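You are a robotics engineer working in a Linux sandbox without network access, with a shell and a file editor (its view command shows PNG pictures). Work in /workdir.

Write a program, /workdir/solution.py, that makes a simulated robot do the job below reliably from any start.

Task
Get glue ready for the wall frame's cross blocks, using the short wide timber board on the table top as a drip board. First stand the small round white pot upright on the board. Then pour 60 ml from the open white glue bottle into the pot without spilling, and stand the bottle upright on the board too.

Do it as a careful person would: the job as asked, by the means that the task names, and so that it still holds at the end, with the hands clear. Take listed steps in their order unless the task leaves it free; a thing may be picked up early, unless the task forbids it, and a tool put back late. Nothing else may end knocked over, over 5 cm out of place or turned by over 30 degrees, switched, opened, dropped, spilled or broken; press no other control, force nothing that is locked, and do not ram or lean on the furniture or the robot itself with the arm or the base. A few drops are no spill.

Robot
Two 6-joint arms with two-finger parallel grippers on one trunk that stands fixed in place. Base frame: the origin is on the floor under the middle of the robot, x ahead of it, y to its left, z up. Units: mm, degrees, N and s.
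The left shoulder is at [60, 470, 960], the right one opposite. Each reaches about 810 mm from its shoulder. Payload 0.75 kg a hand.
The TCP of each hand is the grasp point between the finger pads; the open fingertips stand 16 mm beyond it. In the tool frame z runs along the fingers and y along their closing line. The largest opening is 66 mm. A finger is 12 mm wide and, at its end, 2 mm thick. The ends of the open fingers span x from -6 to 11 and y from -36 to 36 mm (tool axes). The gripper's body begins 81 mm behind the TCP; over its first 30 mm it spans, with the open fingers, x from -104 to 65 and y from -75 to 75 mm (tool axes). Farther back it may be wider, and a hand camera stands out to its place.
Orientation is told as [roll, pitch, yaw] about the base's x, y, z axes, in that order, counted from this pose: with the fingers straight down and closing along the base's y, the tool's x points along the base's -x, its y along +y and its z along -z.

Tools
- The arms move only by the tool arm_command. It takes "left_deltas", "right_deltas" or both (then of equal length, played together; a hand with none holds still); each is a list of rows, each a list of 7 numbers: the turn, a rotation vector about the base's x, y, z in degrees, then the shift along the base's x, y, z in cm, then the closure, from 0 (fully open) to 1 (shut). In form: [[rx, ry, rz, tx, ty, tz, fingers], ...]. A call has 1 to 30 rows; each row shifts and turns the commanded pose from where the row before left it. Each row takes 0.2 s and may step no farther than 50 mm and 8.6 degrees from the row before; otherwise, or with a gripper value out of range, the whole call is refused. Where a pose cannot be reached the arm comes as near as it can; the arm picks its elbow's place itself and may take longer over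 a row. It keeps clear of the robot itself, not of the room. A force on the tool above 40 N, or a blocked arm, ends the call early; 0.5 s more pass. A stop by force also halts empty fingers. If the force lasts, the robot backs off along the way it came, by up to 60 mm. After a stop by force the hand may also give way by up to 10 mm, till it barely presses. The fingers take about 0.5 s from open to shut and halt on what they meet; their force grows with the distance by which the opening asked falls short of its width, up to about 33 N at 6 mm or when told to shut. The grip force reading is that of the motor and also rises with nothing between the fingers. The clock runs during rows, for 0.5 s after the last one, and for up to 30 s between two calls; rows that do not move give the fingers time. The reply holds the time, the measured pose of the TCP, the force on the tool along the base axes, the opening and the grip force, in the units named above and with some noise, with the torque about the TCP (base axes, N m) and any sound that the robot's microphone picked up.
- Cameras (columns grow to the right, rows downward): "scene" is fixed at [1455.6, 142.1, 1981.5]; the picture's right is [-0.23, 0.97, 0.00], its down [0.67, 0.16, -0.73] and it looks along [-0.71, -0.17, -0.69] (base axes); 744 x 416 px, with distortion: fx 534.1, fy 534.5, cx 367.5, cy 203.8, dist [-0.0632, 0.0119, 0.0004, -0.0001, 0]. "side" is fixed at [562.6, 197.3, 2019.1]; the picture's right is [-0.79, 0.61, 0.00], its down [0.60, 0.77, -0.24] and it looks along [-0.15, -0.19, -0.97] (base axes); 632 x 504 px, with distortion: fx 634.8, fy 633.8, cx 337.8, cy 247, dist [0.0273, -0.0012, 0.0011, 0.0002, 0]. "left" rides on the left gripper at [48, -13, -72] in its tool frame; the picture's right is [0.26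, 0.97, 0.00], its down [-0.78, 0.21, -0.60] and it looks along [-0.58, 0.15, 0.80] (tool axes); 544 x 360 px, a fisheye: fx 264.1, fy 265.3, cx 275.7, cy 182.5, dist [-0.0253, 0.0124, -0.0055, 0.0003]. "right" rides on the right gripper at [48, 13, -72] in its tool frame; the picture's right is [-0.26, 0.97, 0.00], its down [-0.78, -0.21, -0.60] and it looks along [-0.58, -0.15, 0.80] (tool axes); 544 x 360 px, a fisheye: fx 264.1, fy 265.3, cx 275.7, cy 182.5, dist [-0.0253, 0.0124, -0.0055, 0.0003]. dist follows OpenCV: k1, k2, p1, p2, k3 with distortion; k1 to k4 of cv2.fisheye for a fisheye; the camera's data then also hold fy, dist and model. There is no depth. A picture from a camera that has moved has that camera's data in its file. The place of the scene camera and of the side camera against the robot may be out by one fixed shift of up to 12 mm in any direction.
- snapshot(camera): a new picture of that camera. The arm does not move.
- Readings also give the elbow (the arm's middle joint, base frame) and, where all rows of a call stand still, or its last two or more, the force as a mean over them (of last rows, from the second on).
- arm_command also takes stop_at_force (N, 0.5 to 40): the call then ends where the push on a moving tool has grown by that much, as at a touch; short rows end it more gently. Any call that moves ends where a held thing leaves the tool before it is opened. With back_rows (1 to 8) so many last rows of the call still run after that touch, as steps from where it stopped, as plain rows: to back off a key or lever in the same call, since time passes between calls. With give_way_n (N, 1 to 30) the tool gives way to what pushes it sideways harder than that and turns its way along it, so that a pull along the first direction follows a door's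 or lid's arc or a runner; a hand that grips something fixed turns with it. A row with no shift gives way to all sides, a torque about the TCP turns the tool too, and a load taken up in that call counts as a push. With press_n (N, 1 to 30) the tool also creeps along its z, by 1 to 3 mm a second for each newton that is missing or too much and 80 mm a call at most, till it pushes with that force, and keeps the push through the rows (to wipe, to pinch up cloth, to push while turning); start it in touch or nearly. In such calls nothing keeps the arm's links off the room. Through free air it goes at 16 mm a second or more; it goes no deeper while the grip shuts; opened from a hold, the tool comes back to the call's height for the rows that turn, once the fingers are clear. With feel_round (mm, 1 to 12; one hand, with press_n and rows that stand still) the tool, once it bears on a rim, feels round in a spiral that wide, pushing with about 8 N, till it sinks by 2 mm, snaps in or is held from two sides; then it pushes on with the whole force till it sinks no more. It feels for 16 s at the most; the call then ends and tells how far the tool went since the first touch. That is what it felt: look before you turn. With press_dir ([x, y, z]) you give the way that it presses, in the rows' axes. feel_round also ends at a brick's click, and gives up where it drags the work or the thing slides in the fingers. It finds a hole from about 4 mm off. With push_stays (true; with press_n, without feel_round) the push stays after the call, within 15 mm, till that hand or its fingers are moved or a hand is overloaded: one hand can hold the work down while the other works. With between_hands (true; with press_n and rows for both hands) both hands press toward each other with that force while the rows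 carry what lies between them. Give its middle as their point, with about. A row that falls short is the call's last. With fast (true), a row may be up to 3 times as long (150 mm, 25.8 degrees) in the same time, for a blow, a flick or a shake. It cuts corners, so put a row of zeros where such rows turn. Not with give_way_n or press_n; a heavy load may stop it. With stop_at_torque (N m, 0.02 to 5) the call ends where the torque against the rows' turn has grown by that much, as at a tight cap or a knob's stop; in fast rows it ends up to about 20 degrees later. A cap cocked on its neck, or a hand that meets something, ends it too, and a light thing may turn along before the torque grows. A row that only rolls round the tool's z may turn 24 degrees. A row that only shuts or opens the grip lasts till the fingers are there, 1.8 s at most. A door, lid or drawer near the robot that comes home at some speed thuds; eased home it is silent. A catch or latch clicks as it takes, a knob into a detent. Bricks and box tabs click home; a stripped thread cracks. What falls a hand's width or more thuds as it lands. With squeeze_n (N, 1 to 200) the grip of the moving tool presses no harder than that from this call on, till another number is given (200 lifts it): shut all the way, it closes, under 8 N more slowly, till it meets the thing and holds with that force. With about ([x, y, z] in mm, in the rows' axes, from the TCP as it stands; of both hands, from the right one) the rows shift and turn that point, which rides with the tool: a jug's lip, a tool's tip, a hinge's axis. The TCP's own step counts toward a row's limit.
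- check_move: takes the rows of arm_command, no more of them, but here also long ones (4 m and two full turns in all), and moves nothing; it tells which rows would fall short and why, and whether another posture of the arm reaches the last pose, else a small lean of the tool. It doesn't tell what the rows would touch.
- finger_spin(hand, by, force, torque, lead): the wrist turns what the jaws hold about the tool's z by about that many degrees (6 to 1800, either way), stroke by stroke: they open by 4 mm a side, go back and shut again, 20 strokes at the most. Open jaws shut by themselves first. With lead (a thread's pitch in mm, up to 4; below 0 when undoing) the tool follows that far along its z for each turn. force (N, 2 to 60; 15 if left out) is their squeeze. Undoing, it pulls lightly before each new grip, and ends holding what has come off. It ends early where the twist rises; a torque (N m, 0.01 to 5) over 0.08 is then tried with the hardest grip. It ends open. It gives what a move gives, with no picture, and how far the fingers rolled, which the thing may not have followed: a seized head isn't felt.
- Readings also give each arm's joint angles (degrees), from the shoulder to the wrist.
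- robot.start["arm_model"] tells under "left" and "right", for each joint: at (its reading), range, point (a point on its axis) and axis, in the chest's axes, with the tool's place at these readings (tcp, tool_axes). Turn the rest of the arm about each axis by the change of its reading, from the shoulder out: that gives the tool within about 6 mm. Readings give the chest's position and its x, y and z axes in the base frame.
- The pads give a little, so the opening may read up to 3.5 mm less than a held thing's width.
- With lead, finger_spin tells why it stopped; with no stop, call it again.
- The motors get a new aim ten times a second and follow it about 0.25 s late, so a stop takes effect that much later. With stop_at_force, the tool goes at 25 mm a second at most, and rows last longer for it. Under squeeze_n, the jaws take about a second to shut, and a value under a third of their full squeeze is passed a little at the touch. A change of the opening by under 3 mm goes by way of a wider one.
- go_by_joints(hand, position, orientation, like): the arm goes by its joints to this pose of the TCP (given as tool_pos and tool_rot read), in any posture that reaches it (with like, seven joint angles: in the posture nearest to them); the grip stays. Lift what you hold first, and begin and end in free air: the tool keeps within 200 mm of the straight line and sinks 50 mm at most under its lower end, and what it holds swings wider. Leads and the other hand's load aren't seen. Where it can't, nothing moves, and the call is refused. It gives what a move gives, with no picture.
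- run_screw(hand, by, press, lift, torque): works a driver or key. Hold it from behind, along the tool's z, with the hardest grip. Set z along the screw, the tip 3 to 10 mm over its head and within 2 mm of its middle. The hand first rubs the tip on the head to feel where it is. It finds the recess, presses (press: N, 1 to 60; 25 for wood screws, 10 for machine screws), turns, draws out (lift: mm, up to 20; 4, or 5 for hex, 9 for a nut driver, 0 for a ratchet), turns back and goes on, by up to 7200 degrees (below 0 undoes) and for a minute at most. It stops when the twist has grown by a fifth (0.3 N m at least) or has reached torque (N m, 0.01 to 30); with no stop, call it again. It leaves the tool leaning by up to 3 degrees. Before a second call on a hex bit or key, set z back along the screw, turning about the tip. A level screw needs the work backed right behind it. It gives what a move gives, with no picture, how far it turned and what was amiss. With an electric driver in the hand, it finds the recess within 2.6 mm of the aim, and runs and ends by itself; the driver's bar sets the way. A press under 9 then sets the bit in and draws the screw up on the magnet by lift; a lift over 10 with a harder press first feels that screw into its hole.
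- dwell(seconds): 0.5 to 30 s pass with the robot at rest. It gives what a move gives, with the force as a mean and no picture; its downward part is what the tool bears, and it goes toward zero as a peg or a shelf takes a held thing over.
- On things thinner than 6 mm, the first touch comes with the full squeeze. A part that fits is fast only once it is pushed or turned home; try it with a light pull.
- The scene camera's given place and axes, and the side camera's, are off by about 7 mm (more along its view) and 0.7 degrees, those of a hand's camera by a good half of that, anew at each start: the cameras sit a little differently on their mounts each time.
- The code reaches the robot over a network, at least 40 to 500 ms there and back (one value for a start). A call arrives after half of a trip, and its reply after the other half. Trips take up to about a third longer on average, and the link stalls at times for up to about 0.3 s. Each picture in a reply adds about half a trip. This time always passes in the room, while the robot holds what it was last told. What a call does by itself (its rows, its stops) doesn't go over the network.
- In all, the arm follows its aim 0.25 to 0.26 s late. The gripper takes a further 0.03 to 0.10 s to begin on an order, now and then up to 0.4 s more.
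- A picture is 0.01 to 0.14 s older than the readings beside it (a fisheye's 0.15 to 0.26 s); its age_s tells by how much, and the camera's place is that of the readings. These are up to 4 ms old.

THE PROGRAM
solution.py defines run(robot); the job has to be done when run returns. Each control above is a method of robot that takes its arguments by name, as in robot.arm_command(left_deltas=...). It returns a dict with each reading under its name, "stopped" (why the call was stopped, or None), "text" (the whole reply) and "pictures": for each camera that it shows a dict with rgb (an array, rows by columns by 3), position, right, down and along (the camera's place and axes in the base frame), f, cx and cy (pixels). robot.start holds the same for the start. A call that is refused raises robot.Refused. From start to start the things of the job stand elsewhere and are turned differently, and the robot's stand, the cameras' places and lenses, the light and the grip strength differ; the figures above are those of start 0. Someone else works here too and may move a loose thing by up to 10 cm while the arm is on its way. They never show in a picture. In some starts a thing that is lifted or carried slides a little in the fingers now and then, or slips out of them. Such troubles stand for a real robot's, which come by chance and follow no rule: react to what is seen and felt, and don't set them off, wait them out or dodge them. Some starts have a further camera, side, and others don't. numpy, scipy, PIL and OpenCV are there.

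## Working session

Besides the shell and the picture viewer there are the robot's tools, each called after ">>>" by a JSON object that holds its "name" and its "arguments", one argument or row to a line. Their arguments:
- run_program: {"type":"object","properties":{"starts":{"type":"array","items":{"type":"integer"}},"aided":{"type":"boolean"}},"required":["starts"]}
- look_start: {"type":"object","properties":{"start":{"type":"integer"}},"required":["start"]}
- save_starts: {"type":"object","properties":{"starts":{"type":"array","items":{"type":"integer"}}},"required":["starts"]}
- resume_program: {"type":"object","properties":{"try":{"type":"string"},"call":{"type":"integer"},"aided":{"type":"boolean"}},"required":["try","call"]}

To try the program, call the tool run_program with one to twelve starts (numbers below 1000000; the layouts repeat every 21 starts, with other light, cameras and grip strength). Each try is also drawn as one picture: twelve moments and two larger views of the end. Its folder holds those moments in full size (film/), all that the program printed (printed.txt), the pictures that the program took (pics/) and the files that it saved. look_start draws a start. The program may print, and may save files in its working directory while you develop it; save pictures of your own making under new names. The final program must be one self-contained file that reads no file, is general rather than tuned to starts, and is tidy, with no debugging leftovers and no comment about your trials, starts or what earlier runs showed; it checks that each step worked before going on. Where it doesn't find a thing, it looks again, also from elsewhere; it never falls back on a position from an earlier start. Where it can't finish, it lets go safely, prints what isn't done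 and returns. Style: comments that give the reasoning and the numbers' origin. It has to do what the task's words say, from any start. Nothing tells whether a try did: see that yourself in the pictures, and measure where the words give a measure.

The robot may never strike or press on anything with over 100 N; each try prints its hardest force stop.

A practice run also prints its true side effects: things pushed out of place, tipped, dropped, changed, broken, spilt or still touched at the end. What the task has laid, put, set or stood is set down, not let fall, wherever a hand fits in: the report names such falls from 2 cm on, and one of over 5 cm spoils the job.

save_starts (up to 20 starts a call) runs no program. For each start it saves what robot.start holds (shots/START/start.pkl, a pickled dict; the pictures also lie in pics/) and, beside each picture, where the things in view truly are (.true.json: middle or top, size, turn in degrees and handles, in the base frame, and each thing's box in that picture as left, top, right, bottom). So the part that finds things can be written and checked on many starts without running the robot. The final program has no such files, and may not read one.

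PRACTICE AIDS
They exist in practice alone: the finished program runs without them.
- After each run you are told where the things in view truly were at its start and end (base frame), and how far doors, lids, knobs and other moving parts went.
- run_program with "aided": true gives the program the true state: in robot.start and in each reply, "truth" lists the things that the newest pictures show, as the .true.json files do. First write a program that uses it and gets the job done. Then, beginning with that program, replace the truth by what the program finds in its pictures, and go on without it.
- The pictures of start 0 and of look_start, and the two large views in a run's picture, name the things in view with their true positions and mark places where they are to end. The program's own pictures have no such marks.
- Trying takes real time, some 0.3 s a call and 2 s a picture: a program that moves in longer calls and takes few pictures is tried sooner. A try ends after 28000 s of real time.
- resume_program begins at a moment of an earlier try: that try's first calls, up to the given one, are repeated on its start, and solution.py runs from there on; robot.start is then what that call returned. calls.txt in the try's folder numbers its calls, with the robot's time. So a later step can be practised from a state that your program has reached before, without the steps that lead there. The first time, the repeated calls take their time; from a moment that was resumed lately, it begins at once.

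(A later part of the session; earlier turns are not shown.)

View /workdir/dev/v.png

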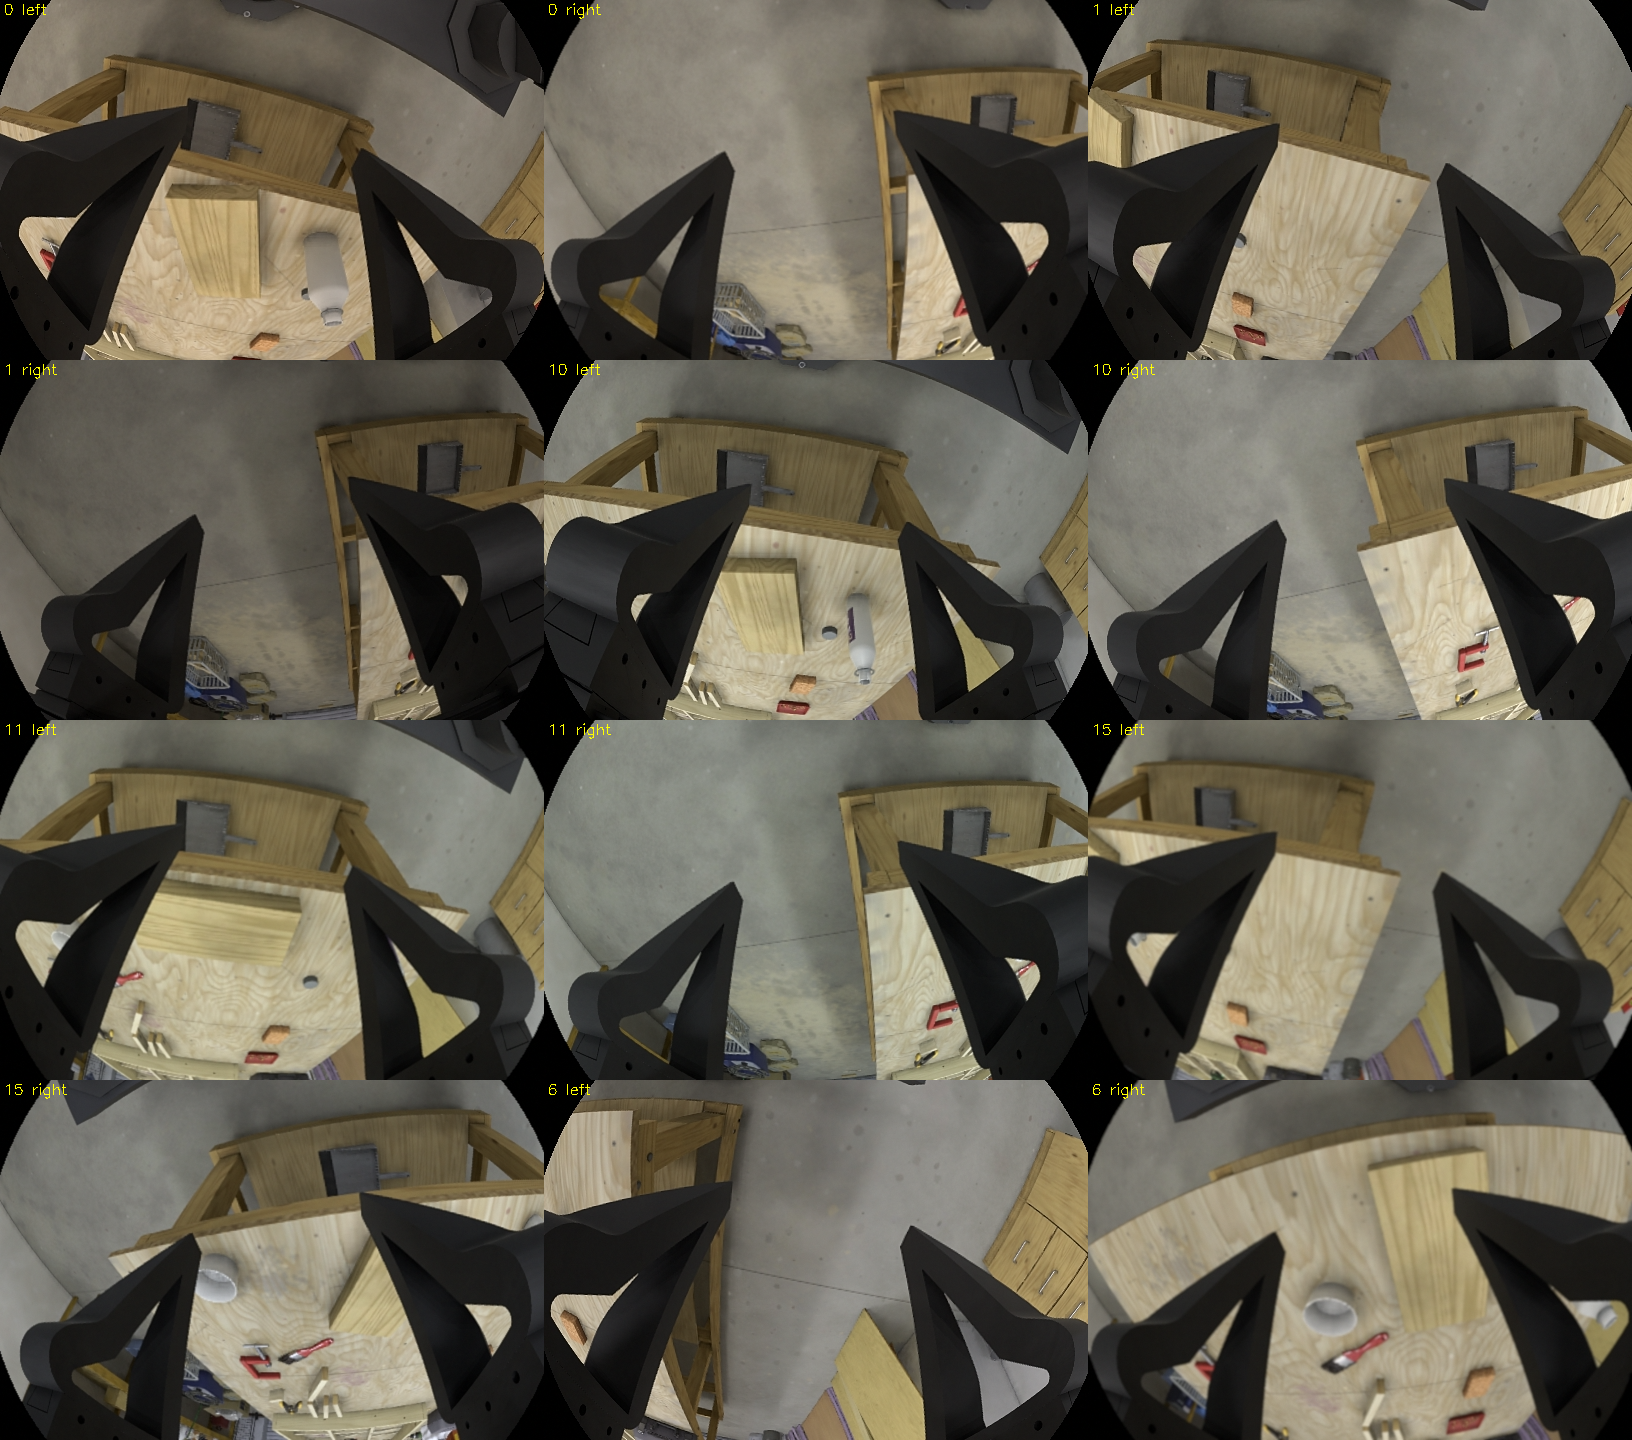

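```bash
cd /workdir/dev; wc -l src/*.py; cat src/a_head.py src/b_vision.py
```

```text
  106 src/a_head.py
  351 src/b_vision.py
  302 src/c_arm.py
  181 src/d_plan.py
  470 src/e_job.py
 1410 total
"""Stand the pot on the drip board, pour 60 ml of glue into it, stand the bottle beside it.

The fixed cameras tell roughly where things are; the hand cameras then fit each thing's outline from close by.
The right hand carries the pot by its rim and afterwards holds its camera over it, while the left hand tips the
bottle in small steps until the glue's edge on the pot's wall shows 60 ml.

Lengths are in mm, angles in degrees. A pose is a pair (point, rotation matrix) in the base frame.
"""
import itertools
import math
from collections import namedtuple

import cv2
import numpy as np
from scipy.spatial.transform import Rotation

UP = np.array([0.0, 0.0, 1.0])
FLAT = np.array([1.0, 1.0, 0.0])
BENCH_Z = 900.0
DOSE_ML = 60.0

# Sizes of the things, measured in close pictures of them.
BOARD_SIZE = np.array([270.0, 140.0, 38.0])
POT_HEIGHT, POT_RIM, POT_FOOT, POT_WALL = 45.0, 42.0, 36.2, 1.4
POT_FLOOR, POT_FLOOR_RADIUS = 2.0, 33.4     # inside
BOTTLE_HALF = np.array([32.0, 22.5])        # half axes of the oval body
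NECK_HALF = np.array([15.0, 10.6])          # half axes of the oval neck
SHOULDER_Z, NECK_Z, MOUTH_Z = 120.0, 148.0, 168.0
COLLAR_RADIUS, COLLAR_Z = 17.0, 150.0       # the round dark collar under the thread


class Trouble(Exception):
    """A step did not work; it may be tried again."""


# ---------------------------------------------------------------- geometry

def norm(v):
    return np.linalg.norm(v, axis=-1)


def unit(v):
    return v / norm(v)[..., None]


def turn(rotvec):
    """Rotation matrix of a rotation vector, or a stack of them."""
    rotvec = np.asarray(rotvec, float)
    return Rotation.from_rotvec(rotvec.reshape(-1, 3), degrees=True).as_matrix().reshape(rotvec.shape + (3,))


def turn_of(R):
    return Rotation.from_matrix(R).as_rotvec(degrees=True)


def turn_between(a, b):
    """Rotation vector of the least turn from one unit vector to another."""
    axis = np.cross(a, b)
    return np.degrees(np.arctan2(norm(axis), a @ b)) * axis / (norm(axis) + 1e-9)


def about_z(angle):
    return turn(np.multiply.outer(angle, UP))


def about_y(angle):
    return turn(np.multiply.outer(angle, [0.0, 1.0, 0.0]))


def bearing(v):
    return np.degrees(np.arctan2(v[..., 1], v[..., 0]))


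def heading(azimuth):
    return about_z(azimuth)[..., 0]


def wrap(angle, period=360.0):
    return (angle + period / 2) % period - period / 2


def lean(axis):
    """Angle of a unit vector from the vertical."""
    return np.degrees(np.arccos(np.clip(axis[..., 2], -1.0, 1.0)))


def tool_axes(azimuth, down, roll=0.0):
    """Fingers toward azimuth and so many degrees under level; at roll 0 they close level, camera underneath."""
    return about_z(azimuth) @ about_y(np.add(down, 90.0)) @ about_z(roll)


def azimuth_of(R):
    """The way that a tool faces, from its closing line: that also holds with the fingers straight down."""
    return bearing(R[:, 1]) - 90


def over(value, limit, scale):
    """Cost that is nil up to a limit and reaches 1 at limit + scale; a negative scale makes it a lower limit."""
    return np.maximum((value - limit) / scale, 0.0) ** 2


def grid(*axes):
    """Every combination of the given values, as one flat array per axis."""
    return [a.ravel().astype(float) for a in np.meshgrid(*axes, indexing="ij")]


# ---------------------------------------------------------------- pictures

# Kinds of contour: the thing is paler or yellower than what lies behind it, any step, a thin bright or dark line.
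PALE, YELLOW, STEP, BRIGHT_LINE, DARK_LINE = range(5)


class View:
    """A picture with its camera. Colours are kept as logarithms of ratios, so that light and colour cast cancel."""

    def __init__(self, picture, arm=None):
        self.lens, self.arm = picture, arm
        self.place_camera()
        self.size = np.array(picture["rgb"].shape[1::-1])
        # Adding 6 grey levels keeps the grain of dark parts from blowing up in the ratios.
        r, g, b = cv2.split(cv2.GaussianBlur(picture["rgb"].astype(np.float32), (0, 0), 0.6) + 6.0)
        grey = (r + g + b) / 3
        self.layers = np.log(np.dstack([grey, (r + g) / (2 * b), r / g]))
        self.smooth = cv2.GaussianBlur(self.layers, (0, 0), 0.8)
        # The robot is nearly black. Wide black patches and their borders tell nothing about the things.
        dark = (grey < 0.36 * np.percentile(grey, 90)).astype(np.uint8)
        dark = cv2.morphologyEx(dark, cv2.MORPH_OPEN, np.ones((6, 6), np.uint8))
        self.free = 1.0 - cv2.dilate(dark, np.ones((7, 7), np.uint8)).astype(np.float32)
        # The purple label's border runs just inside the bottle's outline and is four times as strong, so it is damped.
        purple = (self.smooth[..., 2] - self.smooth[..., 1] > 0.12).astype(np.float32)
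        self.gain = self.free * (1 - 0.85 * cv2.dilate(purple, np.ones((3, 3), np.uint8)))
        # The bench's grain stays within 0.07 of its mean hue, and the board lies 0.13 to 0.22 over it. Cut to the span
        # between the two, the hue shows neither the grain nor the bench's own edge.
        bench = self.project(np.stack(grid(np.arange(520, 900, 15), np.arange(-500, 500, 15), [BENCH_Z]), -1))
        hues = np.append(self.sample(self.smooth, bench)[self.seen(bench) > 0.5, 1], 0.2)
        self.timber = np.clip(self.layers[..., 1] - float(np.median(hues)), 0.02, 0.17)

    def place_camera(self):
        """The camera's pose as given, with what is known of its hand's error taken out. A hand tilts about its TCP."""
        self.pivot = self.eye = np.array(self.lens["position"], float)
        self.axes = np.array([self.lens["right"], self.lens["down"], self.lens["along"]], float)
        if self.arm:
            self.pivot, self.axes = self.arm.p, self.axes @ self.arm.tilt
            self.eye = self.pivot + (self.eye + self.arm.error - self.pivot) @ self.arm.tilt

    def project(self, points):
        x, y, z = np.moveaxis((points - self.eye) @ self.axes.T, -1, 0)
        lens, k = self.lens, self.lens["dist"]
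        if lens["model"] == "fisheye":
            r = np.hypot(x, y) + 1e-9
            t = np.minimum(np.arctan2(r, z), 1.5)
            scale = t * (1 + t**2 * (k[0] + t**2 * (k[1] + t**2 * (k[2] + t**2 * k[3])))) / r
            u, v = x * scale, y * scale
        else:
            x, y = x / np.maximum(z, 1.0), y / np.maximum(z, 1.0)
            r2 = np.minimum(x * x + y * y, 2.0)
            scale = 1 + r2 * (k[0] + r2 * (k[1] + r2 * k[4]))
            u = x * scale + 2 * k[2] * x * y + k[3] * (r2 + 2 * x * x)
            v = y * scale + k[2] * (r2 + 2 * y * y) + 2 * k[3] * x * y
        return np.stack([lens["cx"] + lens["f"] * u, lens["cy"] + lens["fy"] * v], -1)

    @staticmethod
    def sample(image, uv):
        rows = uv.reshape(len(uv), -1, 2).astype(np.float32)
        values = cv2.remap(image, rows, None, cv2.INTER_LINEAR, borderMode=cv2.BORDER_REPLICATE)
        return values.reshape(uv.shape[:-1] + image.shape[2:])

    def within(self, uv):
        return np.all((uv > 2) & (uv < self.size - 3), -1)

    def seen(self, uv):
        return self.sample(self.free, uv) * self.within(uv)

    def contrast(self, uv, normal, kinds):
        """Strength of the given kind of contour at each pixel; the normals point out of the thing."""
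        step = self.sample(self.layers, uv + normal) - self.sample(self.layers, uv - normal)
        light, yellow, red = np.moveaxis(step, -1, 0)
        # Shadows change the light but not the colour, so light counts for less.
        strength = np.where(kinds == PALE, yellow + 0.15 * np.abs(light), np.sqrt(0.3 * light**2 + yellow**2 + 2 * red**2))
        if np.any(kinds == YELLOW):
            timber = self.sample(self.timber, uv - normal) - self.sample(self.timber, uv + normal)
            strength = np.where(kinds == YELLOW, timber * (1.5 + np.minimum(np.abs(light), 0.5)), strength)
        if np.any(kinds >= BRIGHT_LINE):
            here, a, b = (self.sample(self.layers, uv + k * normal)[..., 0] for k in (0, 2, -2))
            line = np.where(kinds == BRIGHT_LINE, 1, -1) * (here - (a + b) / 2) - 0.25 * np.abs(a - b)
            strength = np.where(kinds >= BRIGHT_LINE, line, strength)
        return np.maximum(strength, 0.0) * self.sample(self.gain, uv) * self.within(uv)


# ---------------------------------------------------------------- the things' outlines

def oval(half_axes, z, count=64):
    t = np.arange(count) * 2 * np.pi / count
    return np.column_stack([np.stack([np.cos(t), np.sin(t)], -1) * half_axes, np.full(count, z)])


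class Sight:
    """Outlines of convex solids as seen from an eye; everything is in the thing's own frame."""

    def __init__(self, eye, middle):
        along = unit(middle - eye)
        right = unit(np.cross(along, [0.01, 0.02, 1.0]))
        self.eye, self.axes = eye, np.array([right, np.cross(along, right), along])

    def flat(self, points):
        d = (points - self.eye) @ self.axes.T
        return (1000 * d[:, :2] / np.maximum(d[:, 2:], 1.0)).astype(np.float32)

    def outline(self, solid, count):
        """Evenly spaced points round the silhouette, and their tangents."""
        uv = self.flat(solid)
        order = cv2.convexHull(uv, returnPoints=False)[:, 0]
        order = np.append(order, order[0])
        run = np.append(0, np.cumsum(norm(np.diff(uv[order], axis=0))))
        at = (np.arange(count) + 0.5) * run[-1] / count
        i = np.searchsorted(run, at) - 1
        edge = solid[order[i + 1]] - solid[order[i]]
        return solid[order[i]] + ((at - run[i]) / (run[i + 1] - run[i]))[:, None] * edge, unit(edge)

    def beside(self, points, solid):
        """Which points lie outside the silhouette of a solid."""
        hull = cv2.convexHull(self.flat(solid))
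        return np.array([cv2.pointPolygonTest(hull, (float(u), float(v)), False) < 0 for u, v in self.flat(points)])


def joined(*parts):
    """One contour (points, tangents, kinds) from parts given as (outline, which points to keep, kind)."""
    pieces = [(points[keep], tangents[keep], np.full(len(points), kind)[keep]) for (points, tangents), keep, kind in parts]
    return [np.concatenate(column) for column in zip(*pieces)]


def pot_solid():
    return np.vstack([oval(POT_RIM, POT_HEIGHT), oval(POT_FOOT, 0.0)])


def bottle_solid():
    return np.vstack([oval(BOTTLE_HALF, 0.0), oval(BOTTLE_HALF, SHOULDER_Z), oval(NECK_HALF, NECK_Z)])


def board_solid():
    return np.array(list(itertools.product((-0.5, 0.5), (-0.5, 0.5), (0.0, 1.0)))) * BOARD_SIZE


def pot_contour(eye):
    sight = Sight(eye, UP * POT_HEIGHT / 2)
    whole = sight.outline(pot_solid(), 72)
    rim = sight.outline(oval(POT_RIM - POT_WALL / 2, POT_HEIGHT), 72)
    # The outer wall takes the wood's colour by reflection, so only the top is reliably paler than the wood.
    top = whole[0][:, 2] > POT_HEIGHT - 1
    near = rim[0] @ (unit(eye) * FLAT) > 5
    return joined((whole, top, PALE), (whole, ~top, STEP), (rim, near, BRIGHT_LINE))


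def bottle_contour(eye):
    sight = Sight(eye, UP * MOUTH_Z / 2)
    body, neck = bottle_solid(), np.vstack([oval(NECK_HALF, NECK_Z), oval(NECK_HALF, MOUTH_Z)])
    collar = oval(COLLAR_RADIUS, COLLAR_Z)
    wide, narrow, band = sight.outline(body, 100), sight.outline(neck, 36), sight.outline(collar, 36)
    parts = [(wide, sight.beside(wide[0], np.vstack([neck, collar])), STEP),
             (narrow, sight.beside(narrow[0], np.vstack([body, collar])), STEP),
             (band, band[0] @ (eye * FLAT) > 0, DARK_LINE)]
    if eye[2] > MOUTH_Z + 20:
        parts.append((sight.outline(oval(NECK_HALF - 0.5, MOUTH_Z), 36), slice(None), BRIGHT_LINE))
    return joined(*parts)


def board_contour(eye):
    sight, solid = Sight(eye, UP * BOARD_SIZE[2] / 2), board_solid()
    whole, top = sight.outline(solid, 100), sight.outline(solid[1::2], 100)
    inner = ~sight.beside(top[0] * [1.03, 1.05, 1.0], solid)
    return joined((whole, slice(None), YELLOW), (top, inner, STEP))


# hue: 1 if yellower than the bench, -1 if paler. yaws, pitch: steps of the search, fine enough for fit() to take over.
# grip_widths: what the opening reads with the thing in the fingers.
Thing = namedtuple("Thing", "name solid contour hue yaws pitch grip_widths")
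POT = Thing("pot", pot_solid(), pot_contour, -1, (0,), 8, (1.0, 12.0))
BOTTLE = Thing("bottle", bottle_solid(), bottle_contour, -1, (0, 45, 90, 135), 8, (38.0, 50.0))
BOARD = Thing("board", board_solid(), board_contour, 1, tuple(range(0, 180, 10)), 16, None)

# foot, axes: the thing's pose. tilt: the turn about the view's pivot by which it appears displaced.
# quality: the share of its contour that lies on a clear edge.
Fit = namedtuple("Fit", "foot axes tilt quality")


# ---------------------------------------------------------------- finding the things

def contour_pixels(view, thing, foot, axes):
    """The contour of a thing at a pose: its points in the thing's frame, pixels, outward normals and kinds."""
    points, tangents, kinds = thing.contour((view.eye - foot) @ axes)
    uv = view.project(foot + points @ axes.T)
    along = unit(view.project(foot + (points + 0.5 * tangents) @ axes.T) - uv + 1e-9)
    return points, uv, along[:, ::-1] * [1, -1], kinds


def nearest_edges(view, uv, normal, kinds, reach):
    """For each contour pixel, how far along its normal the likeliest edge lies, and a weight for that edge."""
    s = np.arange(-2 * reach - 1, 2 * reach + 1.01, 0.5)
    strength = view.contrast(uv + s[:, None, None] * normal, normal, kinds)
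    inner = strength[1:-1]
    # The wood's grain makes steps of up to about 0.06; true contours make 0.1 and more.
    worth = (inner / (inner + 0.12))**2 * np.exp(-0.5 * (s[1:-1, None] / reach)**2)
    worth *= (inner >= strength[:-2]) & (inner >= strength[2:])
    i, j = worth.argmax(0) + 1, np.arange(len(uv))
    a, b, c = strength[i - 1, j], strength[i, j], strength[i + 1, j]
    offset = s[i] + 0.25 * np.clip((a - c) / np.minimum(a - 2 * b + c, -1e-6), -1, 1)
    return offset, (b / (b + 0.06))**2 * (worth.max(0) > 0) * view.seen(uv)


def fit(view, thing, foot, axes, slack, pivot=None, start=None):
    """Fit a thing's contour to the picture, by robust least squares over a shrinking reach.

    The unknowns are its shift (x, y, z), a tilt (about x, y) about the pivot, and a turn about its own axis.
    slack holds their expected sizes, start a first guess of them.
    """
    pivot = view.pivot if pivot is None else pivot
    slack = np.array(slack, float)
    x = np.zeros(6) if start is None else np.array(start, float)

    def apparent(x):
        tilt = turn([x[3], x[4], 0.0])
        return pivot + tilt @ (foot + x[:3] - pivot), tilt @ axes @ about_z(x[5])

    for reach in (4, 3, 3, 2, 2, 1.5, 1, 1, 1):
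        points, uv, normal, kinds = contour_pixels(view, thing, *apparent(x))
        offset, weight = nearest_edges(view, uv, normal, kinds, reach)
        nudged = (apparent(x + dx) for dx in 0.05 * np.eye(6))
        J = np.stack([np.sum((view.project(p + points @ R.T) - uv) * normal, -1) / 0.05 for p, R in nudged], -1)
        step = np.zeros(6)
        for _ in range(4):
            w = weight / (reach**2 + 4 * (offset - J @ step)**2)
            step = np.linalg.solve(J.T @ (J * w[:, None]) + np.diag(slack**-2), J.T @ (w * offset) - x / slack**2)
        x += step
    # A contour that is mostly hidden must not pass on the strength of the little that shows.
    quality = np.sum(weight * np.exp(-0.5 * (offset - J @ step)**2)) / max(view.seen(uv).sum(), 0.6 * len(uv))
    return Fit(foot + x[:3], axes @ about_z(x[5]), turn([x[3], x[4], 0.0]), quality)


def standing_slack(view):
    """A fixed camera's errors go into the thing's place; a hand is read up to 6 degrees and some mm off."""
    return (25, 25, 10, 4, 4, 25) if view.arm else (15, 15, 0.01, 0.01, 0.01, 25)


def shown(view, found):
    """The pose at which a fitted thing appears in the view."""
    return view.pivot + found.tilt @ (found.foot - view.pivot), found.tilt @ found.axes


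def patch_scores(view, thing, feet, axes):
    """How well a patch of the thing's outline and hue stands out (-1 to 1) with its foot at each of feet."""
    eye, middle = (view.eye - feet.mean(0)) @ axes, UP * thing.solid[:, 2].max() / 2
    rim, tangent = Sight(eye, middle).outline(thing.solid, 32)
    out = unit(np.cross(tangent, rim - eye))
    out *= thing.pitch * np.sign(np.sum(out * (rim - middle), -1, keepdims=True))
    uv = view.project(feet[:, None, None] + np.array([rim + out, rim - out, (rim + middle) / 2]) @ axes.T)
    around, *within = np.moveaxis(view.sample(view.smooth, uv), 1, 0)
    steps = [thing.hue * (part - around)[..., 1] for part in within]
    if thing is BOARD:      # a white thing may stand on it
        step = np.where(steps[1] < -0.1, steps[0], np.minimum(*steps)).clip(-0.02)
    else:                   # against the grey floor a white thing differs in light alone
        step = np.minimum(*[step + 0.2 * np.maximum((part - around)[..., 0], 0) for step, part in zip(steps, within)])
    seen = view.seen(uv).min(1)
    # The things differ from the bench by about 0.2 in hue.
    return np.sum(np.tanh(step / 0.12) * seen, -1) / np.maximum(seen.sum(-1), 0.8 * len(rim))


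def track(view, thing, foot, axes, slack, pivot=None):
    """Fit a thing whose pose is known to about 40 mm: slide its contour over the picture first, then fit."""
    middle = foot + axes[:, 2] * thing.solid[:, 2].max() / 2
    ray = middle - view.eye
    # 15 mm for the place, and 6 degrees for a hand camera's aim. Only from close by does the distance show in the size.
    radius = view.lens["f"] * (15 / norm(ray) + 0.1 if view.arm else 10 / norm(ray) + 0.003)
    slides = np.stack(grid(*[np.arange(-radius, radius, 2.0)] * 2), -1)
    starts = []
    for farther in np.arange(-42, 43, 14) if view.arm else (0.0,):
        shift = farther * unit(ray)
        _, uv, normal, kinds = contour_pixels(view, thing, foot + shift, axes)
        pixels_per_mm = np.stack([view.project(middle + shift + e) - view.project(middle + shift) for e in np.eye(3)], -1)
        strength = view.contrast(uv[::2] + slides[:, None], 1.5 * normal[::2], kinds[::2])
        score = np.mean(strength / (strength + 0.1), 1)
        for _ in range(2):
            slide = slides[score.argmax()]
            starts.append((score.max(), shift + np.linalg.lstsq(pixels_per_mm, slide, rcond=1e-2)[0]))
            score[norm(slides - slide) < 6] = 0
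    fits = [fit(view, thing, foot, axes, slack, pivot, np.append(shift, [0, 0, 0]))
            for _, shift in sorted(starts, key=lambda start: -start[0])[:8]]
    return max(fits, key=lambda f: f.quality)


def search(view, thing, centre, span, guesses=()):
    """The likeliest places of a thing that stands within span (x, y) of centre, as (merit, Fit), best first."""
    cell = 96       # within such a cell the outline hardly changes its shape
    steps = np.arange(0, cell, thing.pitch) - cell / 2
    offsets = np.stack(grid(steps, steps, [0]), -1)
    patches = []
    for x, y in zip(*grid(*(np.arange(cell / 2 - half, half, cell) for half in span))):
        feet = centre + [x, y, 0] + offsets
        for axes in about_z(np.array(thing.yaws, float)):
            scores = patch_scores(view, thing, feet, axes)
            patches.append((scores.max(), feet[scores.argmax()], axes))
    starts = []
    for score, foot, axes in sorted(patches, key=lambda patch: -patch[0]):
        if score > 0.25 and len(starts) < 4 and all(norm(foot - other) > 40 for other, _ in starts):
            starts.append((foot, axes))
    found, slack = [], standing_slack(view)
    for foot, axes in [*starts, *guesses]:
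        best = track(view, thing, foot, axes, slack)
        if thing is not POT and best.quality > 0.15:    # a patch tells little about the oval's yaw, and a long edge slides
            place = best.foot * FLAT + foot * UP
            again = [track(view, thing, place, best.axes @ about_z(a), slack) for a in (thing.yaws if thing is BOTTLE else (0,))]
            best = max([best, *again], key=lambda f: f.quality)
        p, R = shown(view, best)
        found.append((best.quality * patch_scores(view, thing, p[None], R)[0], best))
    return sorted(found, key=lambda entry: -entry[0])


def collar_drop(view, foot, axes):
    """By how much the collar of a held bottle shows too low for this pose, in the holding hand's own view; or None."""
    eye = (view.eye - foot) @ axes
    out = heading(bearing(eye) + np.linspace(-60, 60, 21))
    drops, aside = grid(np.arange(-24, 75), np.arange(-12, 13))
    ring = COLLAR_RADIUS * out + (np.outer(COLLAR_Z - drops, UP) + np.outer(aside, heading(bearing(eye) + 90)))[:, None]
    across = unit(np.cross(np.cross(UP, out), ring - eye))
    # The collar is a dark band about 3 mm wide. It scores 0.65 and more, the label's letters under 0.3.
    here, a, b = (view.sample(view.smooth, view.project(foot + (ring + k * across) @ axes.T))[..., 0] for k in (0, 3, -3))
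    dip = np.maximum(np.minimum(a, b) - here, 0)
    score = np.mean(dip / (dip + 0.3), 1)
    note("collar", drops[score.argmax()], aside[score.argmax()], score.max())  # DEV
    return drops[score.argmax()] if score.max() > 0.45 else None


def pot_inside(z):
    """Radius of the pot's inner wall at a height over its foot."""
    return np.interp(z, [POT_FLOOR, POT_HEIGHT], [POT_FLOOR_RADIUS, POT_RIM - POT_WALL])


def glue_volume(view, foot):
    """Millilitres in the pot that stands at foot, from where the cream glue meets its white far wall."""
    toward = heading(bearing(foot - view.eye) + np.linspace(-60, 60, 41))
    # Each track runs from the middle of the floor to the wall, and up it. Negative heights stand for the floor.
    height = np.arange(-25.0, POT_HEIGHT - 3, 0.25)
    z = np.maximum(height, POT_FLOOR)
    radius = pot_inside(z) + np.minimum(height - POT_FLOOR, 0)
    uv = view.project(foot + toward[:, None] * radius[:, None] + z[:, None] * UP)
    hue = view.sample(view.layers, uv)[..., 1]
    hue -= np.median(hue[:, height > POT_HEIGHT - 10])
    glue = np.percentile(hue, 90)
    if glue < 0.1:          # glue is about 0.25 yellower than the wall
        return 0.0
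    # The edge is where the most glue lies below and the least above.
    edge = np.mean(np.sort(height[np.cumsum(hue - glue / 2, axis=1).argmax(1)])[10:-10]) - 0.6
    if edge < POT_FLOOR:    # a puddle that has not reached the wall: too little to measure
        return 1.0
    low, high = pot_inside(POT_FLOOR), pot_inside(edge)
    return max(math.pi * (edge - POT_FLOOR) * (low**2 + low * high + high**2) / 3000, 1.0)
```

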